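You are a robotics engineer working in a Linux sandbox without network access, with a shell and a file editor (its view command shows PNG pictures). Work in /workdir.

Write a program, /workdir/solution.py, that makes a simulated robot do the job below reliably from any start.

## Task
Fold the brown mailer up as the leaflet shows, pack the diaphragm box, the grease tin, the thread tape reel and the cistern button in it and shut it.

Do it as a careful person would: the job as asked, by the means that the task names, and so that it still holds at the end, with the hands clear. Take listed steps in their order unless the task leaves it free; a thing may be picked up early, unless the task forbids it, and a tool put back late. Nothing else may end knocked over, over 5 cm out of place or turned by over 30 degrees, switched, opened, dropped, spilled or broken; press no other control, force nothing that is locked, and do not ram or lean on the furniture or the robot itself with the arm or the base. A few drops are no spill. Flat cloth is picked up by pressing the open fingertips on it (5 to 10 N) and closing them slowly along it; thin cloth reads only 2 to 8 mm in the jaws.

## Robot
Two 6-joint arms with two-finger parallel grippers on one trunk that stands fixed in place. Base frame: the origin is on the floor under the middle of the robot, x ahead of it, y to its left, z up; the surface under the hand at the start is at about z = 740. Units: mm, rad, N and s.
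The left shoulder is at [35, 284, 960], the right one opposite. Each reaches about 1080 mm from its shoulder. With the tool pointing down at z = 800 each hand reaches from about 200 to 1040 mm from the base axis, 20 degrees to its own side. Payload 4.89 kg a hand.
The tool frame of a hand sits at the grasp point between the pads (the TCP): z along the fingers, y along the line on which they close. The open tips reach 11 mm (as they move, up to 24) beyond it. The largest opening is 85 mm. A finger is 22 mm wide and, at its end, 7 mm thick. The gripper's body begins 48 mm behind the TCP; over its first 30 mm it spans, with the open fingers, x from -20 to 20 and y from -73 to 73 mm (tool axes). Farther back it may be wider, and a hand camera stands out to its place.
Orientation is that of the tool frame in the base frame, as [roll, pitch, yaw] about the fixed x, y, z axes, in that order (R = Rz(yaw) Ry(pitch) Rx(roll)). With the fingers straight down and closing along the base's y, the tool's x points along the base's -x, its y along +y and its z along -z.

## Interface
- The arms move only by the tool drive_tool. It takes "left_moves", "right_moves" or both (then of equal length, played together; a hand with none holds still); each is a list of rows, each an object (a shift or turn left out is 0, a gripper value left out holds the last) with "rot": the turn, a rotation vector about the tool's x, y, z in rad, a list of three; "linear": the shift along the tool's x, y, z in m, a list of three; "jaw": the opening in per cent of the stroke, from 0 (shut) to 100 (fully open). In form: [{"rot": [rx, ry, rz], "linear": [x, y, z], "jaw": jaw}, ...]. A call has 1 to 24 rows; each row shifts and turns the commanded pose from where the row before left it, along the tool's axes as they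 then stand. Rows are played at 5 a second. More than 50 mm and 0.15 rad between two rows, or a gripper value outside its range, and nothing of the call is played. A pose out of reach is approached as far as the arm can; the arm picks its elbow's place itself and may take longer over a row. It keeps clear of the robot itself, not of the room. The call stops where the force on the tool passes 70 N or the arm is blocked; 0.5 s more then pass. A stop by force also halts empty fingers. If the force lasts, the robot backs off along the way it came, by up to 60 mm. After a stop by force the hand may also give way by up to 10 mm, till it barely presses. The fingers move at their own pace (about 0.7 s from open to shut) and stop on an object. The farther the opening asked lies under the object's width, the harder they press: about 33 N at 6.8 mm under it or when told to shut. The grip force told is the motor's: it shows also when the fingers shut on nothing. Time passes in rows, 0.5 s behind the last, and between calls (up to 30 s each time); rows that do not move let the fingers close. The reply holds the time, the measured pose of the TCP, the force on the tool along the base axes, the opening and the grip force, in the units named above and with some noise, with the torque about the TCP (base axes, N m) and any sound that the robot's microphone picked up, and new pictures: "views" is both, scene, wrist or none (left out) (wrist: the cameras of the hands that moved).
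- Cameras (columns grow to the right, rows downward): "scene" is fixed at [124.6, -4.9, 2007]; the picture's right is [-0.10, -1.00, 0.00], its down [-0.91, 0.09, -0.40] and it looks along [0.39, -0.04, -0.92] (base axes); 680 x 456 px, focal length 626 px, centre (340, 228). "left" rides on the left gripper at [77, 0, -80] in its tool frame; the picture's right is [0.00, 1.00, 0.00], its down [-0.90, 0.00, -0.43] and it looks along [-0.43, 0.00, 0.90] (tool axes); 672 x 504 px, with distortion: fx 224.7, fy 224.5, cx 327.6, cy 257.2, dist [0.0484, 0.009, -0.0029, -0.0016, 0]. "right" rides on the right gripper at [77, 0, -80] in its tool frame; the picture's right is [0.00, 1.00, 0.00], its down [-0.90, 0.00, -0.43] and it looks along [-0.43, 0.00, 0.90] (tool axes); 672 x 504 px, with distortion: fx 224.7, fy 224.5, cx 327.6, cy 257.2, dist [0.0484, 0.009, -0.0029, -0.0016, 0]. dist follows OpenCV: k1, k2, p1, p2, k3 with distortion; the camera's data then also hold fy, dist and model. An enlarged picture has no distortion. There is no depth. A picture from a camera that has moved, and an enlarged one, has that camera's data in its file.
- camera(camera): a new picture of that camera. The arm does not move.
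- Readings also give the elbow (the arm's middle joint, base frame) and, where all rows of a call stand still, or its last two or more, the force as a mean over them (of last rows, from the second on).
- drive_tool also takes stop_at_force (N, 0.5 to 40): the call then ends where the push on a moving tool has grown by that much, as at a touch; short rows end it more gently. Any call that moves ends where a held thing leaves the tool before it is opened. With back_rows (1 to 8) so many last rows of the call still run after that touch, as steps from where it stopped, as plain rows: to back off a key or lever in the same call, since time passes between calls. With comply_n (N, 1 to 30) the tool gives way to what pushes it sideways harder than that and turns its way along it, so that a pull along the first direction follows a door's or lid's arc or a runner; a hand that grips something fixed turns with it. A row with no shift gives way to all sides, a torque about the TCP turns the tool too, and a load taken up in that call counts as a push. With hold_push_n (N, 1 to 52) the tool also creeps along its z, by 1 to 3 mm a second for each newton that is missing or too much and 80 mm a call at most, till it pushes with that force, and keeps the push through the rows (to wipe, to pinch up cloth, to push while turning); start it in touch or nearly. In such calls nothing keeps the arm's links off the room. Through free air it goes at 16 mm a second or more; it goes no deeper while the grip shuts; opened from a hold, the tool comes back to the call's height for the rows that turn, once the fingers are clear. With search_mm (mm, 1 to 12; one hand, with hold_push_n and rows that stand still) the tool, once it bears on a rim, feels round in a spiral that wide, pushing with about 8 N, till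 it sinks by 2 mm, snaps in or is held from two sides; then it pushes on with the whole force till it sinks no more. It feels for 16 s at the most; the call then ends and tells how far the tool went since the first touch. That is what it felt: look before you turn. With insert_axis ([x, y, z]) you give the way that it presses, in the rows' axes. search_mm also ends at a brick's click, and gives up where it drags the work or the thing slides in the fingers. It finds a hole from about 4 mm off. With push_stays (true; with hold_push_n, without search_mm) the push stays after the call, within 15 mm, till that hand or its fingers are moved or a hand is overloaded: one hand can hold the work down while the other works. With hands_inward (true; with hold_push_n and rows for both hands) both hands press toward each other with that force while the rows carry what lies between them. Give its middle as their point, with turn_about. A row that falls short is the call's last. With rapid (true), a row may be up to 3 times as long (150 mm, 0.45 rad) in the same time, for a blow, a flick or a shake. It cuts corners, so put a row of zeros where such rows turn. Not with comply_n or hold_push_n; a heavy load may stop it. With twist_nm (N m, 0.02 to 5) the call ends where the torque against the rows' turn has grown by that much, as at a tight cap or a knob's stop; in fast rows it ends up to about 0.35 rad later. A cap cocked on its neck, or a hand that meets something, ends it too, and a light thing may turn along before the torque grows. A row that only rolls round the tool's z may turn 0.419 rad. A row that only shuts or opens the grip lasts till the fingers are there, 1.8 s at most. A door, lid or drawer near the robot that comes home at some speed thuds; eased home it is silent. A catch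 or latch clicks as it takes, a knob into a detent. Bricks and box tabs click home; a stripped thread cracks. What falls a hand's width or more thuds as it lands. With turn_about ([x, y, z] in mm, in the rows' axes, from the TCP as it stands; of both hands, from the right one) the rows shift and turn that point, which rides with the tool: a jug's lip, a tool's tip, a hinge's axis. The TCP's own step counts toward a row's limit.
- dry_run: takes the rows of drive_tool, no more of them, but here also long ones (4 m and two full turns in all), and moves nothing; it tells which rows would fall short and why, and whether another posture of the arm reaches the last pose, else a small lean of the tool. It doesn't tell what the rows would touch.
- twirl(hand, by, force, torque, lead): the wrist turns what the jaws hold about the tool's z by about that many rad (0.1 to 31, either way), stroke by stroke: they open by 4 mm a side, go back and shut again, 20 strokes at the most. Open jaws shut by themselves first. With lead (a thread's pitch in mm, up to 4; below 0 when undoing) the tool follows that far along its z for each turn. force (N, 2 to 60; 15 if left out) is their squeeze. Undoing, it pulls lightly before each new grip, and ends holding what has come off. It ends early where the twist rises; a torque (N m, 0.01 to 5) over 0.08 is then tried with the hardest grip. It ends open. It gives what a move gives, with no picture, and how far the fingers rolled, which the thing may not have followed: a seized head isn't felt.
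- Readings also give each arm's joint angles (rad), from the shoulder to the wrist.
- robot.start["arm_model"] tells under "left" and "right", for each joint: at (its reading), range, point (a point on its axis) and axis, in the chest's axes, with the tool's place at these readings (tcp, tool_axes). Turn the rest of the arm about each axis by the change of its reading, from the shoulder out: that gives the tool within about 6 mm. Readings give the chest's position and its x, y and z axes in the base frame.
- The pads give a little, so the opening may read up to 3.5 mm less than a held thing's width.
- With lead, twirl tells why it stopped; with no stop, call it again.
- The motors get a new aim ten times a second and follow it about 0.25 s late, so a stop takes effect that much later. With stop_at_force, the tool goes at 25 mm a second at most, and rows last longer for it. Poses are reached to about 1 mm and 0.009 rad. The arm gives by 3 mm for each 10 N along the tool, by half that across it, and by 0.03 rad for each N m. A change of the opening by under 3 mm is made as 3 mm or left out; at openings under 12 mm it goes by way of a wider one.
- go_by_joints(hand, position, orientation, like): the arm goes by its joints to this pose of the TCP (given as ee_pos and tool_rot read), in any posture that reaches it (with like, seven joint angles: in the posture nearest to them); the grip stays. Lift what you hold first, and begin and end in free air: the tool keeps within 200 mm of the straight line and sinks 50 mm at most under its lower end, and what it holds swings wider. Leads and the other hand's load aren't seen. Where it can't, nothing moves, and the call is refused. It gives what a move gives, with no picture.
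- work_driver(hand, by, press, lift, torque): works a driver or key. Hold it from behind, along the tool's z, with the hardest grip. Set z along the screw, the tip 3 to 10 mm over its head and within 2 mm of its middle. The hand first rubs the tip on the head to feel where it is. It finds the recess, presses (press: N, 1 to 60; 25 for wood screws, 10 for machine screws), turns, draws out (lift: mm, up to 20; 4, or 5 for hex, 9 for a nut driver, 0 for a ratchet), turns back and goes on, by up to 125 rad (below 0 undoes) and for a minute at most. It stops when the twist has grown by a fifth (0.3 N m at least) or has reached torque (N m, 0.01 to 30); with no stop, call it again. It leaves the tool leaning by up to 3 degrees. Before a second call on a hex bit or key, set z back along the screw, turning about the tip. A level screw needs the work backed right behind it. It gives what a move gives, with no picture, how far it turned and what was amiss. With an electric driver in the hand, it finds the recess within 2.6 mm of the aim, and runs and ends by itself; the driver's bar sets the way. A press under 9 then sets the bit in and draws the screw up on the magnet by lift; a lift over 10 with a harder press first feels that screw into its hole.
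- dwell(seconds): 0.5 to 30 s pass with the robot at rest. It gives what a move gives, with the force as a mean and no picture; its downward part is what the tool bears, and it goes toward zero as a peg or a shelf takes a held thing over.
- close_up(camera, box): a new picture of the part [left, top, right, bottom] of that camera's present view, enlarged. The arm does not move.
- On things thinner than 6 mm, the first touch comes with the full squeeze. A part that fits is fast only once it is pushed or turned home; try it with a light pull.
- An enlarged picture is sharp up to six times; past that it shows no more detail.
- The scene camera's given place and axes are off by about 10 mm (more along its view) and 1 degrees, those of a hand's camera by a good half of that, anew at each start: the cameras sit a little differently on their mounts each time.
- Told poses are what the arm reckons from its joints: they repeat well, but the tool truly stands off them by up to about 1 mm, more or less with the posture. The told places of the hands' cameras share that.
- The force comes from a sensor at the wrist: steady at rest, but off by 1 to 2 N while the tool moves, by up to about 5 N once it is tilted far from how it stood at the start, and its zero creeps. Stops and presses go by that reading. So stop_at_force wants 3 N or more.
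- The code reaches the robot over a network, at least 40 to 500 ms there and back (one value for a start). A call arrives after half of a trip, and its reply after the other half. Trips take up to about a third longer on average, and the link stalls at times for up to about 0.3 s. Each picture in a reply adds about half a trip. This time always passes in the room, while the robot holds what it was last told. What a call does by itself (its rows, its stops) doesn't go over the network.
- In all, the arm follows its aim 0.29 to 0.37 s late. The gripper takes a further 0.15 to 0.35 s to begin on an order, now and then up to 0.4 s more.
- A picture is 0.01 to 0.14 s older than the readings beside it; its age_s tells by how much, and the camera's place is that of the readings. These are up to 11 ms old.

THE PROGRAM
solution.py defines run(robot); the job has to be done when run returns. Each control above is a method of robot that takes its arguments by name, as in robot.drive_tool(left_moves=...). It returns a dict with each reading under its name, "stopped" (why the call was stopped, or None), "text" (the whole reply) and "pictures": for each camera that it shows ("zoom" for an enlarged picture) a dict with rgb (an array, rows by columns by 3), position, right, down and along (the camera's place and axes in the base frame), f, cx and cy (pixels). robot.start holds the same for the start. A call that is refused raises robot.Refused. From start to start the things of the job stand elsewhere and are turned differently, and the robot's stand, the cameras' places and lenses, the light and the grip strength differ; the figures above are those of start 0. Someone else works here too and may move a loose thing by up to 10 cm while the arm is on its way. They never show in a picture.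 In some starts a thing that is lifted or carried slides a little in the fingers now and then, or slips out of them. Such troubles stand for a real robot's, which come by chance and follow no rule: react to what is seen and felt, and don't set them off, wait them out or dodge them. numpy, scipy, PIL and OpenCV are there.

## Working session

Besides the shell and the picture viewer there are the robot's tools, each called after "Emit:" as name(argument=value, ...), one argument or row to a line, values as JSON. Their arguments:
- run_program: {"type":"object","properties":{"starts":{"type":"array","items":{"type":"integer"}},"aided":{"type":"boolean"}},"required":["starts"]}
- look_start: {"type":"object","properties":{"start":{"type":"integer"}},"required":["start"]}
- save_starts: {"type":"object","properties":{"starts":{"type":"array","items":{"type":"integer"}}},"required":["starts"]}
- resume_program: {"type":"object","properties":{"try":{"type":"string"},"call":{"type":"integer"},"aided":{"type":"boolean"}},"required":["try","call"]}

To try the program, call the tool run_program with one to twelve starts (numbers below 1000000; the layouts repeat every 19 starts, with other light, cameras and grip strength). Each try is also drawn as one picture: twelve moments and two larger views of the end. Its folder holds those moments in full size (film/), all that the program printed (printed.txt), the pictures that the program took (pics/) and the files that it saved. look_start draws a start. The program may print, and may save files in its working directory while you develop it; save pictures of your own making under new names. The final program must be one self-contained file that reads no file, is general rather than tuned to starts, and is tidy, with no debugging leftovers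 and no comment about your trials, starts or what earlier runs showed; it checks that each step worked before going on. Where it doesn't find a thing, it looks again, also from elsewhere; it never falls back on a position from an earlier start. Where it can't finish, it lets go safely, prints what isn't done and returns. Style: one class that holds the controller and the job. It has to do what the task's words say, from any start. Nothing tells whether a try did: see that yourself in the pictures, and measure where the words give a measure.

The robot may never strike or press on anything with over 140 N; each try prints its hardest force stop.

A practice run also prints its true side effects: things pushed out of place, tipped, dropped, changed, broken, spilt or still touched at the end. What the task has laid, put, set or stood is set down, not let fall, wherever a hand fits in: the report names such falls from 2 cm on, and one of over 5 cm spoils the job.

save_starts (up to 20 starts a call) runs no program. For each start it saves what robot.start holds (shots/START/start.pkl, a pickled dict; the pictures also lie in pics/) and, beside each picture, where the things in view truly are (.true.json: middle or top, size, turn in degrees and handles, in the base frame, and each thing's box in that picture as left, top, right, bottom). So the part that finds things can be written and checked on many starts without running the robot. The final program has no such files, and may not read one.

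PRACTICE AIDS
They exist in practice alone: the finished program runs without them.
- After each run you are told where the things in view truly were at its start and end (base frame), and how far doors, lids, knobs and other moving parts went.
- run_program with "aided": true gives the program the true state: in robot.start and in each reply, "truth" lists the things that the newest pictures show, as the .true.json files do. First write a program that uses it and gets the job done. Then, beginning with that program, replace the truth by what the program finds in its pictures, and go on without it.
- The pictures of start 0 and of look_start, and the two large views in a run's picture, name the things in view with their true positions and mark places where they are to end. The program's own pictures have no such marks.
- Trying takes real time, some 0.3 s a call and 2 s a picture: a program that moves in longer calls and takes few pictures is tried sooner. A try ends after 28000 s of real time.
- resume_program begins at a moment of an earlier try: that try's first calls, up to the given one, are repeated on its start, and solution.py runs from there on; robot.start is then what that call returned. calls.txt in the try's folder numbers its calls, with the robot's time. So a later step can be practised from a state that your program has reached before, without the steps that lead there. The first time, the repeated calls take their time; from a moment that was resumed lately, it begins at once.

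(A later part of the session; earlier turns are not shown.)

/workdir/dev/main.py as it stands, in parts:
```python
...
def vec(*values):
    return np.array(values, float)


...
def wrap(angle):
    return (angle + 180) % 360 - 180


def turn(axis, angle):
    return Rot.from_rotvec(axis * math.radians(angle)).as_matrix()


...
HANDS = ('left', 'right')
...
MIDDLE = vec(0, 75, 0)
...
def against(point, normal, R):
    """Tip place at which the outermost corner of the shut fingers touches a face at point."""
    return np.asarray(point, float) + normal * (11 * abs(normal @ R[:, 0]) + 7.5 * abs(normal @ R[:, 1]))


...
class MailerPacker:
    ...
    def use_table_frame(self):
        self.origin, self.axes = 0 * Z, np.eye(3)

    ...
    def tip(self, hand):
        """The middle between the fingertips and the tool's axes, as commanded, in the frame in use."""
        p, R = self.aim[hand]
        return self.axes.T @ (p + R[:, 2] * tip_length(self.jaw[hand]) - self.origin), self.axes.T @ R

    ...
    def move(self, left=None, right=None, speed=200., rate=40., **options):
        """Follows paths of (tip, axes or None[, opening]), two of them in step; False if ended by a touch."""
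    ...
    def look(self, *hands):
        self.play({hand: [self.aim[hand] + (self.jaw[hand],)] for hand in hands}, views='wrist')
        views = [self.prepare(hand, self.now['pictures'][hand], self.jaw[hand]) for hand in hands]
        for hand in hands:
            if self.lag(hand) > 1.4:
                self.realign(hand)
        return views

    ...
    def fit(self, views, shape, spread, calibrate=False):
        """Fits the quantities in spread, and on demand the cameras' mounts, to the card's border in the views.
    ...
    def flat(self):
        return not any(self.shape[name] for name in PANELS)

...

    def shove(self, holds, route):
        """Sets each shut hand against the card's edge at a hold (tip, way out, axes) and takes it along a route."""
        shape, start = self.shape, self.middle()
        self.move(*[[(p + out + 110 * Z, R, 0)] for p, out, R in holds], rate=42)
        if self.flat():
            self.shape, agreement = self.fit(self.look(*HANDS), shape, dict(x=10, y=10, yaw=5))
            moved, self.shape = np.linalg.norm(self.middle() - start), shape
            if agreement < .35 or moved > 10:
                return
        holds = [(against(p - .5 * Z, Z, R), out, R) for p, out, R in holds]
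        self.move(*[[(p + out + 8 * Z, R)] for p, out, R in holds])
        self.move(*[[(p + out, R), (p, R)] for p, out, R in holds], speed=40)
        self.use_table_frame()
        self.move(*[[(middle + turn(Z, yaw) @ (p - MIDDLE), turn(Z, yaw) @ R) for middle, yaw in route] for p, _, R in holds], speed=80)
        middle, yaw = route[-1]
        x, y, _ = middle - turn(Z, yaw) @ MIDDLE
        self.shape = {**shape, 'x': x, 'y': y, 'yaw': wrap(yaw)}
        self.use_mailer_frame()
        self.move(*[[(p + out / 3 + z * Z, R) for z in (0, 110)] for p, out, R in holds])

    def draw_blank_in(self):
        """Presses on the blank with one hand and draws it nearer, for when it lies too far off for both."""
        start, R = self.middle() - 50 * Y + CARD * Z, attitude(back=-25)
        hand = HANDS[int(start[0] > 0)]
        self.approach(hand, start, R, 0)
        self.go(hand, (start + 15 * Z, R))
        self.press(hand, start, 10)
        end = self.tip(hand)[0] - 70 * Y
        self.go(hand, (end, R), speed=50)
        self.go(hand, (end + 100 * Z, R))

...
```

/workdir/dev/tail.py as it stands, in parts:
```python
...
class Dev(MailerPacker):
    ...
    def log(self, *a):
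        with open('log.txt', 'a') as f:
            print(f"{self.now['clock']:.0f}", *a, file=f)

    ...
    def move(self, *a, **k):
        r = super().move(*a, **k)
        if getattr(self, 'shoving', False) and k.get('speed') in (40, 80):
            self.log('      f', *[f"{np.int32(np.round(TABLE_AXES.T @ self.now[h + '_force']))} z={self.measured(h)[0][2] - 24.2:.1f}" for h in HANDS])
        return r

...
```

Emit:
run_program(
  starts=[39,41,42,43,46,48,51,53],
  aided=true,
)

```text
start 39: the program ran to its end; ended at 146 s after 82 calls; force stops 0; side effects: none; picture: runs/046_start39/film.png
truly, at the start (base frame, mm): brown mailer middle [685.0, -229.0, 741.0], turned -106.0 degrees; diaphragm box middle [701.0, 196.0, 749.0], turned 27.0 degrees; brown mailer inside top [689.0, -230.0, 743.0], turned -106.0 degrees; grease tin middle [916.0, -53.0, 749.0], turned -158.0 degrees; thread tape reel middle [690.0, -480.0, 748.0], turned -83.0 degrees; cistern button middle [772.0, -493.0, 749.0], turned 54.0 degrees; brown mailer right inner wall middle [638.0, -394.0, 741.0], turned to 0.0 degrees (shut 90.0, open 0.0); brown mailer right wall top middle [646.0, -368.0, 741.0], turned to 0.0 degrees (shut 90.0, open 0.0); brown mailer right outer wall middle [653.0, -342.0, 741.0], turned to -0.0 degrees (shut 90.0, open 0.0); brown mailer right front ear middle [578.0, -318.0, 741.0], turned to -0.0 degrees (shut 90.0, open 0.0); brown mailer right back ear middle [730.0, -361.0, 741.0], turned to 0.0 degrees (shut 90.0, open 0.0); brown mailer left front ear middle [640.0, -97.0, 741.0], turned to -0.0 degrees (shut 90.0, open 0.0); brown mailer right lid wing middle [813.0, -368.0, 741.0], turned to 0.0 degrees (shut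 90.0, open 0.0); brown mailer left inner wall middle [731.0, -64.0, 741.0], turned to 0.0 degrees (shut 90.0, open 0.0); brown mailer left wall top middle [724.0, -89.0, 741.0], turned to 0.0 degrees (shut 90.0, open 0.0); brown mailer front wall middle [608.0, -207.0, 741.0], turned to 0.0 degrees (shut 90.0, open 0.0)
truly, at the end (base frame, mm): brown mailer middle [626.0, 49.0, 742.0], turned -90.0 degrees; diaphragm box middle [700.0, 339.0, 749.0], turned -1.0 degrees; brown mailer inside top [630.0, 49.0, 743.0], turned -90.0 degrees; grease tin middle [860.0, -450.0, 749.0], turned -172.0 degrees; thread tape reel middle [677.0, -501.0, 748.0], turned -83.0 degrees; cistern button middle [772.0, -493.0, 749.0], turned 54.0 degrees; brown mailer right back ear middle [705.0, -66.0, 742.0], turned to 0.1 degrees (shut 90.0, open 0.0); brown mailer left back ear middle [706.0, 163.0, 742.0], turned to 0.2 degrees (shut 90.0, open 0.0); brown mailer right inner wall middle [626.0, -123.0, 742.0], turned to 0.0 degrees (shut 90.0, open 0.0); brown mailer left inner wall middle [626.0, 220.0, 741.0], turned to 0.0 degrees (shut 90.0, open 0.0); brown mailer right lid wing middle [787.0, -51.0, 742.0], turned to 0.1 degrees (shut 90.0, open 0.0); brown mailer left lid wing middle [788.0, 148.0, 742.0], turned to 0.0 degrees (shut 90.0, open 0.0); brown mailer right wall top middle [626.0, -96.0, 742.0], turned to 0.5 degrees (shut 90.0, open 0.0); brown mailer left wall top middle [626.0, 194.0, 741.0], turned to 0.0 degrees (shut 90.0, open 0.0); brown mailer right outer wall middle [626.0, -69.0, 742.0], turned to -0.0 degrees (shut 90.0, open 0.0); brown mailer left outer wall middle [626.0, 166.0, 742.0], turned to -0.0 degrees (shut 90.0, open 0.0)
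truly, parts that move: brown mailer right inner wall turns from 90 (shut) to 0 (open) degrees: 0 at the start, 0 to 0 on the way, 0 at the end; brown mailer right wall top turns from 90 (shut) to 0 (open) degrees: 0 at the start, 0 to 0.5 on the way, 0.5 at the end; brown mailer right outer wall turns from 90 (shut) to 0 (open) degrees: -0 at the start, -0 to 0.1 on the way, -0 at the end; brown mailer right front ear turns from 90 (shut) to 0 (open) degrees: -0 at the start, -6.5 to -0 on the way, 0 at the end; brown mailer right back ear turns from 90 (shut) to 0 (open) degrees: 0 at the start, 0 to 0.2 on the way, 0.1 at the end; brown mailer left front ear turns from 90 (shut) to 0 (open) degrees: -0 at the start, -0 to 0.2 on the way, 0.2 at the end; brown mailer right lid wing turns from 90 (shut) to 0 (open) degrees: 0 at the start, 0 to 0.1 on the way, 0.1 at the end; brown mailer left inner wall turns from 90 (shut) to 0 (open) degrees: 0 at the start, 0 to 0.1 on the way, 0 at the end

start 41: the program ran to its end; ended at 130 s after 67 calls; force stops 0; side effects: none; picture: runs/046_start41/film.png
truly, at the start (base frame, mm): brown mailer middle [759.0, 26.0, 741.0], turned -12.0 degrees; diaphragm box middle [674.0, 349.0, 749.0], turned 34.0 degrees; brown mailer inside top [760.0, 29.0, 743.0], turned -12.0 degrees; grease tin middle [535.0, 202.0, 749.0], turned 34.0 degrees; thread tape reel middle [602.0, -330.0, 748.0], turned 131.0 degrees; cistern button middle [882.0, -295.0, 749.0], turned 41.0 degrees; brown mailer left front ear middle [631.0, -29.0, 741.0], turned to -0.0 degrees (shut 90.0, open 0.0); brown mailer left inner wall middle [591.0, 61.0, 741.0], turned to 0.0 degrees (shut 90.0, open 0.0); brown mailer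 left back ear middle [664.0, 127.0, 741.0], turned to 0.0 degrees (shut 90.0, open 0.0); brown mailer left wall top middle [618.0, 55.0, 741.0], turned to 0.0 degrees (shut 90.0, open 0.0); brown mailer left lid wing middle [695.0, 204.0, 741.0], turned to 0.0 degrees (shut 90.0, open 0.0); brown mailer left outer wall middle [644.0, 50.0, 741.0], turned to -0.0 degrees (shut 90.0, open 0.0); brown mailer front wall middle [743.0, -53.0, 741.0], turned to 0.0 degrees (shut 90.0, open 0.0); brown mailer back wall middle [776.0, 104.0, 741.0], turned to -0.0 degrees (shut 90.0, open 0.0); brown mailer lid middle [792.0, 182.0, 741.0], turned to -0.0 degrees (shut 90.0, open 0.0); brown mailer tuck flap middle [808.0, 255.0, 741.0], turned to 0.0 degrees (shut 90.0, open 0.0)
truly, at the end (base frame, mm): brown mailer middle [526.0, 48.0, 742.0], turned -90.0 degrees; diaphragm box middle [669.0, 369.0, 749.0], turned 0.0 degrees; brown mailer inside top [530.0, 48.0, 743.0], turned -90.0 degrees; grease tin middle [540.0, 340.0, 749.0], turned 49.0 degrees; thread tape reel middle [602.0, -330.0, 748.0], turned 131.0 degrees; cistern button middle [882.0, -295.0, 749.0], turned 41.0 degrees; brown mailer left back ear middle [605.0, 163.0, 742.0], turned to 0.0 degrees (shut 90.0, open 0.0); brown mailer right back ear middle [606.0, -66.0, 742.0], turned to -0.0 degrees (shut 90.0, open 0.0); brown mailer left inner wall middle [526.0, 220.0, 741.0], turned to 0.0 degrees (shut 90.0, open 0.0); brown mailer right inner wall middle [527.0, -123.0, 742.0], turned to -0.0 degrees (shut 90.0, open 0.0); brown mailer left lid wing middle [687.0, 148.0, 742.0], turned to 0.0 degrees (shut 90.0, open 0.0); brown mailer right lid wing middle [688.0, -50.0, 742.0], turned to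 0.0 degrees (shut 90.0, open 0.0); brown mailer left wall top middle [526.0, 193.0, 742.0], turned to -0.0 degrees (shut 90.0, open 0.0); brown mailer right wall top middle [527.0, -97.0, 742.0], turned to 0.1 degrees (shut 90.0, open 0.0); brown mailer left outer wall middle [526.0, 166.0, 742.0], turned to -0.0 degrees (shut 90.0, open 0.0); brown mailer right outer wall middle [527.0, -69.0, 742.0], turned to -0.0 degrees (shut 90.0, open 0.0)
truly, parts that move: brown mailer left front ear turns from 90 (shut) to 0 (open) degrees: -0 at the start, -0 to 0.1 on the way, 0 at the end; brown mailer left inner wall turns from 90 (shut) to 0 (open) degrees: 0 at the start, 0 to 0 on the way, 0 at the end; brown mailer left back ear turns from 90 (shut) to 0 (open) degrees: 0 at the start, 0 to 0 on the way, 0 at the end; brown mailer left wall top turns from 90 (shut) to 0 (open) degrees: 0 at the start, -0.1 to 0 on the way, -0 at the end; brown mailer left lid wing turns from 90 (shut) to 0 (open) degrees: 0 at the start, 0 to 0 on the way, 0 at the end; brown mailer left outer wall turns from 90 (shut) to 0 (open) degrees: -0 at the start, -0 to -0 on the way, -0 at the end; brown mailer front wall turns from 90 (shut) to 0 (open) degrees: 0 at the start, 0 to 0 on the way, -0 at the end; brown mailer back wall turns from 90 (shut) to 0 (open) degrees: -0 at the start, -0 to -0 on the way, -0 at the end

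start 42: the program ran to its end; ended at 156 s after 76 calls; force stops 0; side effects: none; picture: runs/046_start42/film.png
truly, at the start (base frame, mm): brown mailer middle [694.0, -13.0, 741.0], turned 153.0 degrees; diaphragm box middle [589.0, 300.0, 749.0], turned -40.0 degrees; brown mailer inside top [693.0, -16.0, 743.0], turned 153.0 degrees; grease tin middle [754.0, 149.0, 749.0], turned 95.0 degrees; thread tape reel middle [758.0, -356.0, 748.0], turned -71.0 degrees; cistern button middle [651.0, -330.0, 749.0], turned -157.0 degrees; brown mailer tuck flap middle [588.0, -222.0, 741.0], turned to 0.0 degrees (shut 90.0, open 0.0); brown mailer right front ear middle [628.0, 110.0, 741.0], turned to -0.0 degrees (shut 90.0, open 0.0); brown mailer lid middle [622.0, -155.0, 741.0], turned to -0.0 degrees (shut 90.0, open 0.0); brown mailer front wall middle [731.0, 59.0, 741.0], turned to 0.0 degrees (shut 90.0, open 0.0); brown mailer right wall top middle [565.0, 53.0, 741.0], turned to 0.0 degrees (shut 90.0, open 0.0); brown mailer right outer wall middle [590.0, 40.0, 741.0], turned to -0.0 degrees (shut 90.0, open 0.0); brown mailer right inner wall middle [541.0, 65.0, 741.0], turned to 0.0 degrees (shut 90.0, open 0.0); brown mailer left lid wing middle [710.0, -202.0, 741.0], turned to 0.0 degrees (shut 90.0, open 0.0); brown mailer right lid wing middle [533.0, -112.0, 741.0], turned to 0.0 degrees (shut 90.0, open 0.0); brown mailer back wall middle [658.0, -85.0, 741.0], turned to -0.0 degrees (shut 90.0, open 0.0)
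truly, at the end (base frame, mm): brown mailer middle [475.0, 51.0, 742.0], turned -90.0 degrees; diaphragm box middle [619.0, 350.0, 749.0], turned 0.0 degrees; brown mailer inside top [479.0, 51.0, 743.0], turned -90.0 degrees; grease tin middle [708.0, 390.0, 749.0], turned 109.0 degrees; thread tape reel middle [758.0, -356.0, 748.0], turned -71.0 degrees; cistern button middle [651.0, -330.0, 749.0], turned -157.0 degrees; brown mailer right back ear middle [554.0, -63.0, 742.0], turned to 0.0 degrees (shut 90.0, open 0.0); brown mailer left back ear middle [554.0, 166.0, 742.0], turned to 0.1 degrees (shut 90.0, open 0.0); brown mailer right inner wall middle [475.0, -120.0, 742.0], turned to 0.0 degrees (shut 90.0, open 0.0); brown mailer left inner wall middle [474.0, 223.0, 742.0], turned to 0.0 degrees (shut 90.0, open 0.0); brown mailer right lid wing middle [636.0, -48.0, 742.0], turned to 0.0 degrees (shut 90.0, open 0.0); brown mailer left lid wing middle [636.0, 151.0, 742.0], turned to 0.0 degrees (shut 90.0, open 0.0); brown mailer right wall top middle [475.0, -94.0, 742.0], turned to -0.0 degrees (shut 90.0, open 0.0); brown mailer left wall top middle [474.0, 196.0, 741.0], turned to 0.0 degrees (shut 90.0, open 0.0); brown mailer right outer wall middle [475.0, -66.0, 742.0], turned to 0.0 degrees (shut 90.0, open 0.0); brown mailer left outer wall middle [474.0, 169.0, 742.0], turned to -0.0 degrees (shut 90.0, open 0.0)
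truly, parts that move: brown mailer tuck flap turns from 90 (shut) to 0 (open) degrees: 0 at the start, 0 to 0 on the way, 0 at the end; brown mailer right front ear turns from 90 (shut) to 0 (open) degrees: -0 at the start, -0 to 0.2 on the way, 0 at the end; brown mailer lid turns from 90 (shut) to 0 (open) degrees: -0 at the start, -0 to -0 on the way, 0 at the end; brown mailer front wall turns from 90 (shut) to 0 (open) degrees: 0 at the start, 0 to 0 on the way, 0 at the end; brown mailer right wall top turns from 90 (shut) to 0 (open) degrees: 0 at the start, 0 to 0 on the way, -0 at the end; brown mailer right outer wall turns from 90 (shut) to 0 (open) degrees: -0 at the start, -0 to -0 on the way, 0 at the end; brown mailer right inner wall turns from 90 (shut) to 0 (open) degrees: 0 at the start, 0 to 0 on the way, 0 at the end; brown mailer left lid wing turns from 90 (shut) to 0 (open) degrees: 0 at the start, 0 to 0 on the way, 0 at the end

start 43: the program ran to its end; ended at 171 s after 75 calls; force stops 0; side effects: none; picture: runs/046_start43/film.png
truly, at the start (base frame, mm): brown mailer middle [736.0, 55.0, 741.0], turned 65.0 degrees; diaphragm box middle [511.0, 268.0, 749.0], turned -72.0 degrees; brown mailer inside top [732.0, 57.0, 743.0], turned 65.0 degrees; grease tin middle [673.0, 355.0, 749.0], turned 136.0 degrees; thread tape reel middle [784.0, -314.0, 748.0], turned -174.0 degrees; cistern button middle [764.0, -197.0, 749.0], turned 16.0 degrees; brown mailer left inner wall middle [664.0, -101.0, 741.0], turned to 0.0 degrees (shut 90.0, open 0.0); brown mailer left wall top middle [675.0, -76.0, 741.0], turned to 0.0 degrees (shut 90.0, open 0.0); brown mailer tuck flap middle [523.0, 154.0, 741.0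], turned to 0.0 degrees (shut 90.0, open 0.0); brown mailer left outer wall middle [687.0, -52.0, 741.0], turned to -0.0 degrees (shut 90.0, open 0.0); brown mailer left back ear middle [616.0, -15.0, 741.0], turned to 0.0 degrees (shut 90.0, open 0.0); brown mailer lid middle [591.0, 122.0, 741.0], turned to -0.0 degrees (shut 90.0, open 0.0); brown mailer right lid wing middle [631.0, 213.0, 741.0], turned to 0.0 degrees (shut 90.0, open 0.0); brown mailer left front ear middle [760.0, -82.0, 741.0], turned to -0.0 degrees (shut 90.0, open 0.0); brown mailer left lid wing middle [548.0, 33.0, 741.0], turned to 0.0 degrees (shut 90.0, open 0.0); brown mailer back wall middle [663.0, 89.0, 741.0], turned to -0.0 degrees (shut 90.0, open 0.0)
truly, at the end (base frame, mm): brown mailer middle [476.0, 48.0, 742.0], turned -90.0 degrees; diaphragm box middle [509.0, 340.0, 749.0], turned 0.0 degrees; brown mailer inside top [480.0, 48.0, 743.0], turned -90.0 degrees; grease tin middle [673.0, 355.0, 749.0], turned 136.0 degrees; thread tape reel middle [784.0, -314.0, 748.0], turned -174.0 degrees; cistern button middle [708.0, -239.0, 749.0], turned 1.0 degrees; brown mailer left back ear middle [556.0, 162.0, 742.0], turned to 0.0 degrees (shut 90.0, open 0.0); brown mailer right back ear middle [555.0, -67.0, 742.0], turned to 0.0 degrees (shut 90.0, open 0.0); brown mailer left inner wall middle [477.0, 220.0, 742.0], turned to 0.0 degrees (shut 90.0, open 0.0); brown mailer right inner wall middle [476.0, -124.0, 742.0], turned to 0.1 degrees (shut 90.0, open 0.0); brown mailer left lid wing middle [638.0, 147.0, 742.0], turned to 0.0 degrees (shut 90.0, open 0.0); brown mailer right lid wing middle [637.0, -52.0, 742.0], turned to 0.0 degrees (shut 90.0, open 0.0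); brown mailer left wall top middle [477.0, 193.0, 741.0], turned to 0.0 degrees (shut 90.0, open 0.0); brown mailer right wall top middle [476.0, -97.0, 741.0], turned to 0.0 degrees (shut 90.0, open 0.0); brown mailer left outer wall middle [477.0, 166.0, 742.0], turned to -0.0 degrees (shut 90.0, open 0.0); brown mailer right outer wall middle [476.0, -69.0, 742.0], turned to -0.0 degrees (shut 90.0, open 0.0)
truly, parts that move: brown mailer left inner wall turns from 90 (shut) to 0 (open) degrees: 0 at the start, 0 to 0 on the way, 0 at the end; brown mailer left wall top turns from 90 (shut) to 0 (open) degrees: 0 at the start, 0 to 0 on the way, 0 at the end; brown mailer tuck flap turns from 90 (shut) to 0 (open) degrees: 0 at the start, 0 to 0 on the way, 0 at the end; brown mailer left outer wall turns from 90 (shut) to 0 (open) degrees: -0 at the start, -0 to -0 on the way, -0 at the end; brown mailer left back ear turns from 90 (shut) to 0 (open) degrees: 0 at the start, 0 to 0 on the way, 0 at the end; brown mailer lid turns from 90 (shut) to 0 (open) degrees: -0 at the start, -0 to -0 on the way, 0 at the end; brown mailer right lid wing turns from 90 (shut) to 0 (open) degrees: 0 at the start, 0 to 0 on the way, 0 at the end; brown mailer left front ear turns from 90 (shut) to 0 (open) degrees: -0 at the start, -0 to 0.3 on the way, 0 at the end

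start 46: the program ran to its end; ended at 131 s after 67 calls; force stops 0; side effects: none; picture: runs/046_start46/film.png
truly, at the start (base frame, mm): brown mailer middle [778.0, -122.0, 741.0], turned 77.0 degrees; diaphragm box middle [996.0, 332.0, 749.0], turned -126.0 degrees; brown mailer inside top [774.0, -121.0, 743.0], turned 77.0 degrees; grease tin middle [792.0, 180.0, 749.0], turned 65.0 degrees; thread tape reel middle [644.0, -346.0, 748.0], turned 117.0 degrees; cistern button middle [813.0, -383.0, 749.0], turned 97.0 degrees; brown mailer left inner wall middle [740.0, -289.0, 741.0], turned to 0.0 degrees (shut 90.0, open 0.0); brown mailer left wall top middle [746.0, -263.0, 741.0], turned to 0.0 degrees (shut 90.0, open 0.0); brown mailer left back ear middle [675.0, -216.0, 741.0], turned to 0.0 degrees (shut 90.0, open 0.0); brown mailer left outer wall middle [752.0, -237.0, 741.0], turned to -0.0 degrees (shut 90.0, open 0.0); brown mailer left lid wing middle [599.0, -183.0, 741.0], turned to 0.0 degrees (shut 90.0, open 0.0); brown mailer left front ear middle [830.0, -251.0, 741.0], turned to -0.0 degrees (shut 90.0, open 0.0); brown mailer right lid wing middle [643.0, 11.0, 741.0], turned to 0.0 degrees (shut 90.0, open 0.0); brown mailer right back ear middle [726.0, 7.0, 741.0], turned to 0.0 degrees (shut 90.0, open 0.0); brown mailer back wall middle [699.0, -104.0, 741.0], turned to -0.0 degrees (shut 90.0, open 0.0); brown mailer lid middle [623.0, -86.0, 741.0], turned to -0.0 degrees (shut 90.0, open 0.0)
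truly, at the end (base frame, mm): brown mailer middle [627.0, 49.0, 742.0], turned -90.0 degrees; diaphragm box middle [996.0, 332.0, 749.0], turned -126.0 degrees; brown mailer inside top [631.0, 49.0, 743.0], turned -90.0 degrees; grease tin middle [850.0, 341.0, 749.0], turned 95.0 degrees; thread tape reel middle [644.0, -346.0, 748.0], turned 117.0 degrees; cistern button middle [813.0, -383.0, 749.0], turned 97.0 degrees; brown mailer left back ear middle [706.0, 163.0, 742.0], turned to 0.1 degrees (shut 90.0, open 0.0); brown mailer right back ear middle [705.0, -66.0, 742.0], turned to 0.0 degrees (shut 90.0, open 0.0); brown mailer left inner wall middle [627.0, 221.0, 742.0], turned to 0.0 degrees (shut 90.0, open 0.0); brown mailer right inner wall middle [626.0, -123.0, 742.0], turned to 0.1 degrees (shut 90.0, open 0.0); brown mailer left lid wing middle [788.0, 147.0, 742.0], turned to 0.0 degrees (shut 90.0, open 0.0); brown mailer right lid wing middle [788.0, -51.0, 742.0], turned to 0.0 degrees (shut 90.0, open 0.0); brown mailer left wall top middle [627.0, 194.0, 742.0], turned to -0.0 degrees (shut 90.0, open 0.0); brown mailer right wall top middle [626.0, -96.0, 741.0], turned to -0.0 degrees (shut 90.0, open 0.0); brown mailer left outer wall middle [627.0, 166.0, 742.0], turned to 0.0 degrees (shut 90.0, open 0.0); brown mailer right outer wall middle [626.0, -69.0, 742.0], turned to -0.0 degrees (shut 90.0, open 0.0)
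truly, parts that move: brown mailer left inner wall turns from 90 (shut) to 0 (open) degrees: 0 at the start, 0 to 0.1 on the way, 0 at the end; brown mailer left wall top turns from 90 (shut) to 0 (open) degrees: 0 at the start, 0 to 0 on the way, -0 at the end; brown mailer left back ear turns from 90 (shut) to 0 (open) degrees: 0 at the start, 0 to 0.1 on the way, 0.1 at the end; brown mailer left outer wall turns from 90 (shut) to 0 (open) degrees: -0 at the start, -0 to -0 on the way, 0 at the end; brown mailer left lid wing turns from 90 (shut) to 0 (open) degrees: 0 at the start, 0 to 0 on the way, 0 at the end; brown mailer left front ear turns from 90 (shut) to 0 (open) degrees: -0 at the start, -0 to -0 on the way, 0 at the end; brown mailer right lid wing turns from 90 (shut) to 0 (open) degrees: 0 at the start, 0 to 0 on the way, 0 at the end; brown mailer right back ear turns from 90 (shut) to 0 (open) degrees: 0 at the start, 0 to 0 on the way, 0 at the end

start 48: the program ran to its end; ended at 176 s after 91 calls; force stops 0; side effects: none; picture: runs/046_start48/film.png
truly, at the start (base frame, mm): brown mailer middle [763.0, 157.0, 741.0], turned 75.0 degrees; diaphragm box middle [764.0, 400.0, 749.0], turned -170.0 degrees; brown mailer inside top [760.0, 158.0, 743.0], turned 75.0 degrees; grease tin middle [657.0, 478.0, 749.0], turned -129.0 degrees; thread tape reel middle [571.0, -207.0, 748.0], turned 131.0 degrees; cistern button middle [787.0, -137.0, 749.0], turned 175.0 degrees; brown mailer right lid wing middle [634.0, 295.0, 741.0], turned to 0.0 degrees (shut 90.0, open 0.0); brown mailer left inner wall middle [718.0, -8.0, 741.0], turned to 0.0 degrees (shut 90.0, open 0.0); brown mailer left back ear middle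 [657.0, 68.0, 741.0], turned to 0.0 degrees (shut 90.0, open 0.0); brown mailer tuck flap middle [537.0, 219.0, 741.0], turned to -0.0 degrees (shut 90.0, open 0.0); brown mailer right back ear middle [717.0, 289.0, 741.0], turned to 0.0 degrees (shut 90.0, open 0.0); brown mailer left lid wing middle [582.0, 104.0, 741.0], turned to 0.0 degrees (shut 90.0, open 0.0); brown mailer left wall top middle [725.0, 18.0, 741.0], turned to 0.0 degrees (shut 90.0, open 0.0); brown mailer lid middle [610.0, 199.0, 741.0], turned to -0.0 degrees (shut 90.0, open 0.0); brown mailer left outer wall middle [733.0, 44.0, 741.0], turned to -0.0 degrees (shut 90.0, open 0.0); brown mailer back wall middle [686.0, 179.0, 741.0], turned to -0.0 degrees (shut 90.0, open 0.0)
truly, at the end (base frame, mm): brown mailer middle [576.0, 48.0, 742.0], turned -90.0 degrees; diaphragm box middle [769.0, 430.0, 749.0], turned 180.0 degrees; brown mailer inside top [580.0, 48.0, 743.0], turned -90.0 degrees; grease tin middle [657.0, 478.0, 749.0], turned -129.0 degrees; thread tape reel middle [589.0, -251.0, 748.0], turned 117.0 degrees; cistern button middle [788.0, -241.0, 749.0], turned 161.0 degrees; brown mailer left back ear middle [655.0, 163.0, 742.0], turned to 0.1 degrees (shut 90.0, open 0.0); brown mailer right back ear middle [655.0, -66.0, 742.0], turned to 0.1 degrees (shut 90.0, open 0.0); brown mailer right inner wall middle [576.0, -124.0, 742.0], turned to 0.0 degrees (shut 90.0, open 0.0); brown mailer left inner wall middle [576.0, 220.0, 742.0], turned to 0.0 degrees (shut 90.0, open 0.0); brown mailer left lid wing middle [737.0, 147.0, 742.0], turned to 0.0 degrees (shut 90.0, open 0.0); brown mailer right lid wing middle [737.0, -51.0, 742.0], turned to 0.0 degrees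 (shut 90.0, open 0.0); brown mailer left wall top middle [576.0, 193.0, 742.0], turned to -0.0 degrees (shut 90.0, open 0.0); brown mailer right wall top middle [576.0, -97.0, 741.0], turned to 0.0 degrees (shut 90.0, open 0.0); brown mailer left outer wall middle [576.0, 166.0, 742.0], turned to -0.0 degrees (shut 90.0, open 0.0); brown mailer right outer wall middle [576.0, -69.0, 742.0], turned to -0.0 degrees (shut 90.0, open 0.0)
truly, parts that move: brown mailer right lid wing turns from 90 (shut) to 0 (open) degrees: 0 at the start, 0 to 0 on the way, 0 at the end; brown mailer left inner wall turns from 90 (shut) to 0 (open) degrees: 0 at the start, 0 to 0 on the way, 0 at the end; brown mailer left back ear turns from 90 (shut) to 0 (open) degrees: 0 at the start, 0 to 0.1 on the way, 0.1 at the end; brown mailer tuck flap turns from 90 (shut) to 0 (open) degrees: -0 at the start, -0 to -0 on the way, -0 at the end; brown mailer right back ear turns from 90 (shut) to 0 (open) degrees: 0 at the start, 0 to 0.1 on the way, 0.1 at the end; brown mailer left lid wing turns from 90 (shut) to 0 (open) degrees: 0 at the start, 0 to 0 on the way, 0 at the end; brown mailer left wall top turns from 90 (shut) to 0 (open) degrees: 0 at the start, 0 to 0 on the way, -0 at the end; brown mailer lid turns from 90 (shut) to 0 (open) degrees: -0 at the start, -0 to -0 on the way, 0 at the end

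start 51: the program ran to its end; ended at 165 s after 87 calls; force stops 1, the hardest at 70 N; side effects: none; picture: runs/046_start51/film.png
truly, at the start (base frame, mm): brown mailer middle [744.0, 148.0, 741.0], turned 90.0 degrees; diaphragm box middle [572.0, 350.0, 749.0], turned 135.0 degrees; brown mailer inside top [740.0, 148.0, 743.0], turned 90.0 degrees; grease tin middle [652.0, 369.0, 749.0], turned -75.0 degrees; thread tape reel middle [592.0, -140.0, 748.0], turned -53.0 degrees; cistern button middle [607.0, -253.0, 749.0], turned 26.0 degrees; brown mailer right lid wing middle [583.0, 247.0, 741.0], turned to 0.0 degrees (shut 90.0, open 0.0); brown mailer right back ear middle [665.0, 263.0, 741.0], turned to 0.0 degrees (shut 90.0, open 0.0); brown mailer lid middle [585.0, 148.0, 741.0], turned to -0.0 degrees (shut 90.0, open 0.0); brown mailer tuck flap middle [510.0, 149.0, 741.0], turned to 0.0 degrees (shut 90.0, open 0.0); brown mailer back wall middle [664.0, 148.0, 741.0], turned to -0.0 degrees (shut 90.0, open 0.0); brown mailer right wall top middle [745.0, 293.0, 741.0], turned to 0.0 degrees (shut 90.0, open 0.0); brown mailer right inner wall middle [745.0, 320.0, 741.0], turned to 0.0 degrees (shut 90.0, open 0.0); brown mailer right outer wall middle [745.0, 266.0, 741.0], turned to -0.0 degrees (shut 90.0, open 0.0); brown mailer left lid wing middle [583.0, 49.0, 741.0], turned to 0.0 degrees (shut 90.0, open 0.0); brown mailer left back ear middle [665.0, 34.0, 741.0], turned to 0.0 degrees (shut 90.0, open 0.0)
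truly, at the end (base frame, mm): brown mailer middle [527.0, 49.0, 742.0], turned -90.0 degrees; diaphragm box middle [572.0, 350.0, 749.0], turned 135.0 degrees; brown mailer inside top [531.0, 49.0, 743.0], turned -90.0 degrees; grease tin middle [720.0, 420.0, 749.0], turned -75.0 degrees; thread tape reel middle [709.0, -240.0, 748.0], turned -68.0 degrees; cistern button middle [607.0, -253.0, 749.0], turned 26.0 degrees; brown mailer left back ear middle [606.0, 163.0, 742.0], turned to 0.1 degrees (shut 90.0, open 0.0); brown mailer right back ear middle [607.0, -65.0, 742.0], turned to 0.2 degrees (shut 90.0, open 0.0); brown mailer right inner wall middle [527.0, -123.0, 741.0], turned to 0.0 degrees (shut 90.0, open 0.0); brown mailer left inner wall middle [527.0, 221.0, 742.0], turned to 0.0 degrees (shut 90.0, open 0.0); brown mailer left lid wing middle [688.0, 148.0, 742.0], turned to 0.0 degrees (shut 90.0, open 0.0); brown mailer right lid wing middle [688.0, -50.0, 742.0], turned to 0.0 degrees (shut 90.0, open 0.0); brown mailer right wall top middle [527.0, -96.0, 742.0], turned to -0.0 degrees (shut 90.0, open 0.0); brown mailer left wall top middle [527.0, 194.0, 742.0], turned to -0.0 degrees (shut 90.0, open 0.0); brown mailer right outer wall middle [527.0, -69.0, 742.0], turned to -0.0 degrees (shut 90.0, open 0.0); brown mailer left outer wall middle [527.0, 166.0, 742.0], turned to 0.0 degrees (shut 90.0, open 0.0)
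truly, parts that move: brown mailer right lid wing turns from 90 (shut) to 0 (open) degrees: 0 at the start, 0 to 0 on the way, 0 at the end; brown mailer right back ear turns from 90 (shut) to 0 (open) degrees: 0 at the start, 0 to 0.2 on the way, 0.2 at the end; brown mailer lid turns from 90 (shut) to 0 (open) degrees: -0 at the start, -0 to -0 on the way, 0 at the end; brown mailer tuck flap turns from 90 (shut) to 0 (open) degrees: 0 at the start, 0 to 0 on the way, -0 at the end; brown mailer back wall turns from 90 (shut) to 0 (open) degrees: -0 at the start, -0 to -0 on the way, -0 at the end; brown mailer right wall top turns from 90 (shut) to 0 (open) degrees: 0 at the start, 0 to 0 on the way, -0 at the end; brown mailer right inner wall turns from 90 (shut) to 0 (open) degrees: 0 at the start, 0 to 0.1 on the way, 0 at the end; brown mailer right outer wall turns from 90 (shut) to 0 (open) degrees: -0 at the start, -0 to -0 on the way, -0 at the end
Turning the blank: stopped in row 11 (left hand): the force on the tool passed its limit at 70 N (the readings are from after the stop); the commanded pose is now the measured one

start 53: the program ran to its end; ended at 166 s after 70 calls; force stops 1, the hardest at 80 N; side effects: none; picture: runs/046_start53/film.png
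truly, at the start (base frame, mm): brown mailer middle [652.0, 53.0, 741.0], turned 45.0 degrees; diaphragm box middle [588.0, 405.0, 749.0], turned -43.0 degrees; brown mailer inside top [649.0, 56.0, 743.0], turned 45.0 degrees; grease tin middle [767.0, 320.0, 749.0], turned -39.0 degrees; thread tape reel middle [736.0, -323.0, 748.0], turned -17.0 degrees; cistern button middle [745.0, -129.0, 749.0], turned 138.0 degrees; brown mailer right lid wing middle [606.0, 237.0, 741.0], turned to 0.0 degrees (shut 90.0, open 0.0); brown mailer tuck flap middle [485.0, 218.0, 741.0], turned to 0.0 degrees (shut 90.0, open 0.0); brown mailer lid middle [538.0, 165.0, 741.0], turned to -0.0 degrees (shut 90.0, open 0.0); brown mailer right back ear middle [676.0, 190.0, 741.0], turned to 0.0 degrees (shut 90.0, open 0.0); brown mailer back wall middle [594.0, 110.0, 741.0], turned to -0.0 degrees (shut 90.0, open 0.0); brown mailer left lid wing middle [467.0, 96.0, 741.0], turned to 0.0 degrees (shut 90.0, open 0.0); brown mailer left inner wall middle [531.0, -69.0, 741.0], turned to 0.0 degrees (shut 90.0, open 0.0); brown mailer left wall top middle [550.0, -50.0, 741.0], turned to 0.0 degrees (shut 90.0, open 0.0); brown mailer left front ear middle [628.0, -84.0, 741.0], turned to -0.0 degrees (shut 90.0, open 0.0); brown mailer left outer wall middle [569.0, -31.0, 741.0], turned to 0.0 degrees (shut 90.0, open 0.0)
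truly, at the end (base frame, mm): brown mailer middle [527.0, 49.0, 742.0], turned -90.0 degrees; diaphragm box middle [588.0, 405.0, 749.0], turned -43.0 degrees; brown mailer inside top [531.0, 49.0, 743.0], turned -90.0 degrees; grease tin middle [767.0, 320.0, 749.0], turned -39.0 degrees; thread tape reel middle [736.0, -323.0, 748.0], turned -17.0 degrees; cistern button middle [668.0, -250.0, 749.0], turned 123.0 degrees; brown mailer left back ear middle [607.0, 163.0, 742.0], turned to 0.1 degrees (shut 90.0, open 0.0); brown mailer right back ear middle [606.0, -66.0, 742.0], turned to 0.0 degrees (shut 90.0, open 0.0); brown mailer left inner wall middle [528.0, 221.0, 742.0], turned to 0.0 degrees (shut 90.0, open 0.0); brown mailer right inner wall middle [527.0, -123.0, 742.0], turned to 0.0 degrees (shut 90.0, open 0.0); brown mailer left lid wing middle [689.0, 147.0, 742.0], turned to 0.0 degrees (shut 90.0, open 0.0); brown mailer right lid wing middle [688.0, -51.0, 742.0], turned to 0.0 degrees (shut 90.0, open 0.0); brown mailer left wall top middle [528.0, 194.0, 742.0], turned to -0.0 degrees (shut 90.0, open 0.0); brown mailer right wall top middle [527.0, -96.0, 741.0], turned to 0.0 degrees (shut 90.0, open 0.0); brown mailer left outer wall middle [528.0, 166.0, 742.0], turned to 0.0 degrees (shut 90.0, open 0.0); brown mailer right outer wall middle [527.0, -69.0, 742.0], turned to -0.0 degrees (shut 90.0, open 0.0)
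truly, parts that move: brown mailer right lid wing turns from 90 (shut) to 0 (open) degrees: 0 at the start, 0 to 0 on the way, 0 at the end; brown mailer tuck flap turns from 90 (shut) to 0 (open) degrees: 0 at the start, 0 to 0 on the way, 0 at the end; brown mailer lid turns from 90 (shut) to 0 (open) degrees: -0 at the start, -0 to -0 on the way, 0 at the end; brown mailer right back ear turns from 90 (shut) to 0 (open) degrees: 0 at the start, 0 to 0.1 on the way, 0 at the end; brown mailer back wall turns from 90 (shut) to 0 (open) degrees: -0 at the start, -0 to -0 on the way, 0 at the end; brown mailer left lid wing turns from 90 (shut) to 0 (open) degrees: 0 at the start, 0 to 0 on the way, 0 at the end; brown mailer left inner wall turns from 90 (shut) to 0 (open) degrees: 0 at the start, 0 to 0 on the way, 0 at the end; brown mailer left wall top turns from 90 (shut) to 0 (open) degrees: 0 at the start, 0 to 0 on the way, -0 at the end
Turning the blank: stopped in row 15 (left hand): the force on the tool passed its limit at 80 N (the readings are from after the stop); the commanded pose is now the measured one
```

```bash
cd /workdir/runs; for s in 39 41 42 43 46 48 51 53; do echo "== $s"; grep -E "shove|observe|survey|  f |SPIKE|TEXT" 046_start$s/log.txt | cut -c1-170; done
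```

```text
== 39
20 survey edge 570.0 L5 q=0.97 (228,115.3,-15.7) err -0.8,0.3,0.3
95   observe L12 q=0.98 (228,115.5,-15.7) err -1.2,0.5,0.3
95     shove [150 -65] to [-50 131] 0
102       f [0 0 0] z=-0.7 [0 0 0] z=-0.3
112       f [0 1 0] z=0.0 [-1 -3  4] z=-0.2
118   observe L14 q=0.99 (-25,59.5,0.3) err -1.1,0.5,0.3
118     shove [150  65] to [-50 131] 0
126       f [0 0 0] z=-0.4 [0 0 0] z=-0.2
128       f [-1  0  0] z=-0.5 [1 1 0] z=-0.1
134   observe L16 q=0.98 (-51,61.9,-1.5) err -1.3,0.9,-0.5
134     shove [174  63] to [-49 131] 0
141       f [1 1 0] z=0.8 [0 0 1] z=0.5
142       f [1 1 1] z=0.9 [0 0 0] z=1.1
146   observe L18 q=0.98 (-50,56.5,-0.1) err -0.7,0.5,-0.1
== 41
20 survey edge 470.0 L5 q=0.98 (-26,289.9,78.3) err -0.3,0.9,0.3
74   observe L10 q=0.98 (-26,289.9,78.2) err -0.2,0.9,0.2
74     shove [150 -65] to [-50 150] 29
84       f [-2 -1  2] z=-0.4 [ 1  0 -1] z=-0.2
93       f [ 1 -1  2] z=-0.2 [1 3 7] z=2.6
98   observe L12 q=0.98 (16,111.5,37.3) err -0.7,1.5,0.3
98     shove [150  65] to [-50 131] 0
107       f [0 0 0] z=-1.2 [0 0 0] z=-0.2
112       f [-1  0  1] z=-0.3 [0 2 1] z=-0.3
117   observe L14 q=0.98 (-50,62.9,-1.2) err -0.1,0.9,-0.2
117     shove [174  63] to [-48 131] 0
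125       f [0 0 0] z=1.1 [0 1 0] z=1.0
126       f [-1 -1  1] z=0.9 [0 1 0] z=0.9
130   observe L16 q=0.98 (-48,57.4,0.3) err -0.2,1.4,0.3
== 42
20 survey edge 418.5 L5 q=0.98 (13,275.3,-116.9) err -0.3,-0.2,0.1
77   observe L10 q=0.98 (12,275.3,-116.9) err -0.5,-0.2,0.1
77     shove [-150   65] to [-50 150] -88
86       f [-1 -1  3] z=-0.2 [2 1 2] z=0.5
94       f [ 0  0 -1] z=-2.7 [2 0 4] z=0.6
103   observe L12 q=0.97 (-126,146.3,-87.8) err 0.2,-1.2,0.2
103     shove [150  65] to [-50 150] -29
112       f [ 0  0 -1] z=0.0 [ 5 -9  2] z=-1.0
119       f [ 0  0 -1] z=-0.2 [ 0 -2  2] z=0.1
124   observe L14 q=0.98 (-89,81.0,-30.5) err -0.7,-0.5,-0.5
124     shove [150 -65] to [-50 131] 0
134       f [0 1 0] z=-0.4 [0 0 0] z=-0.8
136       f [ 0  0 -1] z=-0.3 [1 2 3] z=0.1
142   observe L16 q=0.98 (-50,61.8,1.9) err -0.0,-0.7,-0.1
142     shove [174  63] to [-52 131] 0
150       f [ 0  0 -1] z=0.3 [1 0 0] z=0.4
151       f [-1  0 -1] z=0.6 [ 2 -1  0] z=0.5
155   observe L18 q=0.98 (-52,55.8,0.1) err -0.9,-0.7,0.1
== 43
24 survey edge 420.0 L5 q=0.99 (-55,316.3,155.2) err -0.4,0.3,0.2
86   observe L10 q=0.99 (-55,316.2,155.3) err -0.2,0.2,0.3
86     shove [-150  -65] to [-50 150] 87
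95       f [-3 -1  4] z=0.3 [0 0 0] z=-0.7
105       f [-2  0  3] z=0.3 [0 0 0] z=-0.2
112   observe L12 q=0.98 (25,148.2,87.5) err -0.4,0.2,0.5
112     shove [150 -65] to [-50 150] 29
123       f [-10 -18   4] z=-2.1 [1 1 2] z=-0.6
130       f [ 0 -3  4] z=-0.1 [0 0 0] z=-0.4
136   observe L14 q=0.98 (-12,81.6,30.5) err 0.4,0.6,0.5
136     shove [150  65] to [-50 131] 0
146       f [0 0 0] z=-1.4 [0 1 2] z=-0.7
149       f [-1  1  4] z=-0.2 [1 0 1] z=-0.8
155   observe L16 q=0.98 (-50,62.0,-1.7) err 0.3,1.0,0.3
155     shove [174  63] to [-47 131] 0
164       f [-2  0  0] z=0.0 [0 0 0] z=0.6
165       f [-1  0 -1] z=0.3 [0 0 0] z=0.2
170   observe L18 q=0.98 (-48,57.0,-0.0) err 0.1,1.0,-0.0
== 46
20 survey edge 570.0 L5 q=0.98 (122,207.9,167.0) err -0.2,-0.1,0.0
55   observe L9 q=0.99 (122,208.0,167.0) err -0.2,-0.0,0.0
55     shove [-150  -65] to [-50 150] 88
62       f [0 0 0] z=-0.3 [1 1 2] z=-0.6
74       f [-1  1  0] z=-0.1 [0 0 0] z=-0.3
81   observe L11 q=0.98 (25,147.5,89.0) err -0.0,0.5,-0.0
81     shove [150 -65] to [-50 150] 30
89       f [ -6 -10   2] z=-0.7 [2 2 3] z=-0.6
96       f [ 0 -2  3] z=-0.1 [0 2 2] z=-0.8
101   observe L13 q=0.98 (-11,82.5,31.2) err -0.1,0.5,0.2
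101     shove [150  65] to [-50 131] 0
110       f [0 0 0] z=-1.3 [0 1 0] z=-0.5
113       f [0 2 4] z=-0.3 [0 1 1] z=-0.6
118   observe L15 q=0.98 (-51,62.7,-1.5) err -0.5,0.7,0.5
118     shove [174  63] to [-48 131] 0
125       f [0 0 0] z=-0.2 [ 0  1 -1] z=0.2
126       f [1 0 1] z=0.2 [ 0  1 -1] z=0.2
131   observe L17 q=0.98 (-49,57.5,-0.2) err -0.1,0.5,-0.2
== 48
20 survey edge 519.5 L5 q=0.97 (-157,243.2,164.7) err 0.1,-0.3,-0.3
97   observe L12 q=0.99 (-157,243.4,164.7) err 0.4,-0.1,-0.3
97     shove [-150  -65] to [-50 150] 90
105       f [-1  0  2] z=-0.5 [1 1 3] z=-0.3
116       f [-2  0  3] z=-0.8 [1 0 0] z=-0.2
123   observe L14 q=0.98 (25,150.7,90.3) err 0.7,-0.8,0.3
123     shove [150 -65] to [-50 150] 29
133       f [0 0 0] z=-0.5 [1 0 0] z=-0.3
140       f [0 0 0] z=-0.5 [0 2 3] z=-0.2
145   observe L16 q=0.98 (-13,84.6,29.8) err 1.4,0.1,-0.2
145     shove [150  65] to [-50 131] 0
154       f [0 0 0] z=-1.2 [0 2 2] z=-0.4
158       f [-1  1  0] z=-0.5 [2 1 2] z=-0.3
163   observe L18 q=0.98 (-49,61.8,-1.4) err 1.1,0.3,-0.4
163     shove [174  63] to [-47 131] 0
171       f [1 1 0] z=0.8 [0 0 1] z=0.5
172       f [1 1 0] z=0.6 [0 0 0] z=0.6
176   observe L20 q=0.98 (-47,56.6,-0.0) err 0.6,0.1,-0.0
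== 51
18 survey edge 470.5 L5 q=0.99 (-149,274.3,-180.0) err -0.7,0.8,0.0
81   observe L12 q=1.00 (-149,274.3,-180.0) err -0.7,0.8,0.0
81     shove [-150  -65] to [-50 150] 88
88       f [ 0 -1  1] z=0.0 [1 2 2] z=0.3
102       f [-2  0  3] z=0.0 [ 2 -4  1] z=-1.1
110   observe L14 q=0.98 (25,149.7,87.9) err -0.9,1.2,-0.1
110     shove [150 -65] to [-50 150] 29
119       f [0 0 0] z=0.1 [1 0 3] z=0.1
125       f [ 1 -1  3] z=-0.1 [1 2 4] z=0.3
130   observe L16 q=0.98 (-12,82.6,30.6) err -0.2,1.1,0.6
130     shove [150  65] to [-50 131] 0
139       f [1 0 0] z=-1.0 [1 2 3] z=0.0
141    SPIKE 138.6 l f=[ 0. -1.  0.] p=[420.  108.1 763.2] w=0.0 r f=[ 2. -1.  3.] p=[686.3 -83.5 764.2] w=0.0
141    SPIKE 141.2 l f=[ 0. -1.  1.] p=[475.1 196.9 764.4] w=0.0 r f=[-0.  0.  2.] p=[ 613.9 -100.2  764.4] w=0.0
141    TEXT stopped in row 11 (left hand): the force on the tool passed its limit at 70 N (the readings are from after the stop)
144       f [0 0 0] z=169.8 [ 0 -1  0] z=0.3
147       f [0 0 0] z=169.9 [0 0 0] z=170.3
150   observe L18 q=0.98 (-49,71.6,0.5) err 0.1,1.1,0.5
150     shove [174  63] to [-49 131] 0
160       f [0 0 0] z=0.4 [ 0 -1  0] z=0.9
161       f [0 0 0] z=0.3 [ 0 -1  0] z=0.6
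165   observe L20 q=0.98 (-49,57.6,0.2) err -0.3,1.1,0.2
== 53
22 survey edge 470.5 L5 q=0.97 (-53,181.6,135.5) err -0.2,0.1,0.5
58   observe L8 q=0.99 (-53,181.8,135.5) err -0.3,0.3,0.5
58     shove [-150  -65] to [-50 150] 87
67       f [-1  0  3] z=-0.4 [ 1 -1  3] z=-0.4
75       f [-2 -1  4] z=-0.5 [0 0 0] z=-0.9
82   observe L10 q=0.98 (25,148.8,87.7) err -0.4,0.3,-0.3
82     shove [150 -65] to [-50 150] 29
92       f [-11 -20   4] z=-2.9 [0 1 2] z=-0.5
96    SPIKE 91.8 l f=[-20.  11.   4.] p=[464.   51.  761.3] w=0.0 r f=[1. 0. 2.] p=[765.8 -96.2 763.7] w=0.0
96    SPIKE 95.5 l f=[-4.  3.  5.] p=[460.8 103.1 761.7] w=0.0 r f=[-2.  1.  3.] p=[ 686.1 -145.3  764. ] w=0.0
96    TEXT stopped in row 15 (left hand): the force on the tool passed its limit at 80 N (the readings are from after the stop)
99       f [0 0 0] z=168.9 [ 0 -2  3] z=-0.2
102       f [0 0 0] z=168.7 [0 0 0] z=168.5
109   observe L12 q=0.98 (23,100.3,67.2) err -0.4,0.8,0.2
109     shove [150 -65] to [-50 150] 29
120       f [-1  0  0] z=-0.7 [0 0 1] z=-0.5
124       f [ 0 -1  0] z=-0.3 [1 3 8] z=2.3
130   observe L14 q=0.98 (1,83.9,39.6) err -0.0,1.4,0.6
130     shove [150  65] to [-50 131] 0
140       f [ 0 -1  0] z=-0.3 [ 0 -1  0] z=-0.4
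145       f [-1  0  1] z=-0.3 [0 1 2] z=-0.3
151   observe L16 q=0.98 (-50,63.0,-1.5) err -0.2,0.5,0.5
151     shove [174  63] to [-48 131] 0
160       f [ 0  0 -1] z=0.4 [ 0  1 -1] z=0.6
161       f [ 0  1 -1] z=0.2 [ 0  1 -1] z=0.6
166   observe L18 q=0.99 (-48,57.8,-0.2) err 0.5,1.3,-0.2
```

```bash
cd /workdir/dev; python3 - <<'E'
p='/workdir/dev/main.py'; s=open(p).read()
a=s.index("    def shove(self"); b=s.index("    def draw_blank_in")
s=s[:a]+'''    def skimming(self, point, R):
        """The pose of shut fingers that skim the table at a point, just high enough to pass over its edge."""
        return against(vec(*point[:2], np.interp(point[1] - self.edge, (0, 30), (1, -.4))), Z, R), R

    def shove(self, holds, route):
        """Sets each shut hand against the card's edge at a hold (tip, way out, axes) and takes it along a route."""
        shape, start = self.shape, self.middle()
        self.move(*[[(p + out + 110 * Z, R, 0)] for p, out, R in holds], rate=42)
        if self.flat():
            self.shape, agreement = self.fit(self.look(*HANDS), shape, dict(x=10, y=10, yaw=5))
            moved, self.shape = np.linalg.norm(self.middle() - start), shape
            if agreement < .35 or moved > 10:
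                return
        self.move(*[[(p + out + 10 * Z, R)] for p, out, R in holds])
        self.use_table_frame()
        way = [(start, shape['yaw'], 1), (start, shape['yaw'], 0)] + [(middle, yaw, 0) for middle, yaw in route]
        self.move(*[[self.skimming(middle + turn(Z, yaw) @ (p + gap * out - MIDDLE), turn(Z, yaw) @ R) for middle, yaw, gap in way]
                    for p, out, R in holds], stop_at_force=16)
        middle, yaw = route[-1]
        x, y, _ = middle - turn(Z, yaw) @ MIDDLE
        self.shape = {**shape, 'x': x, 'y': y, 'yaw': wrap(yaw)}
        self.move(*[[(self.tip(hand)[0] + turn(Z, yaw) @ out / 3 + z * Z, None) for z in (1, 110)] for hand, (_, out, _) in zip(HANDS, holds)])

'''+s[b:]
open(p,'w').write(s)
p='/workdir/dev/tail.py'; s=open(p).read()
s=s.replace("k.get('speed') in (40, 80)","'stop_at_force' in k").replace("self.log('      f', *","self.log('      f', r, *")
open(p,'w').write(s)
E
grep -n "shove\|use_mailer_frame" main.py
```

```text
193:    def use_mailer_frame(self):
601:                self.use_mailer_frame()
746:    def shove(self, holds, route):
780:        self.use_mailer_frame()
795:            self.shove(*best)
802:            self.use_mailer_frame()
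808:            self.shove([(vec(s * 174, end * 63.2, 0), 12 * end * Y, attitude(0, s * 12)) for s, end in zip(SIDES, ends)], [(goal, 0.)])
831:            self.use_mailer_frame()
945:            self.use_mailer_frame()
1068:        self.use_mailer_frame()
1082:        self.use_mailer_frame()
```

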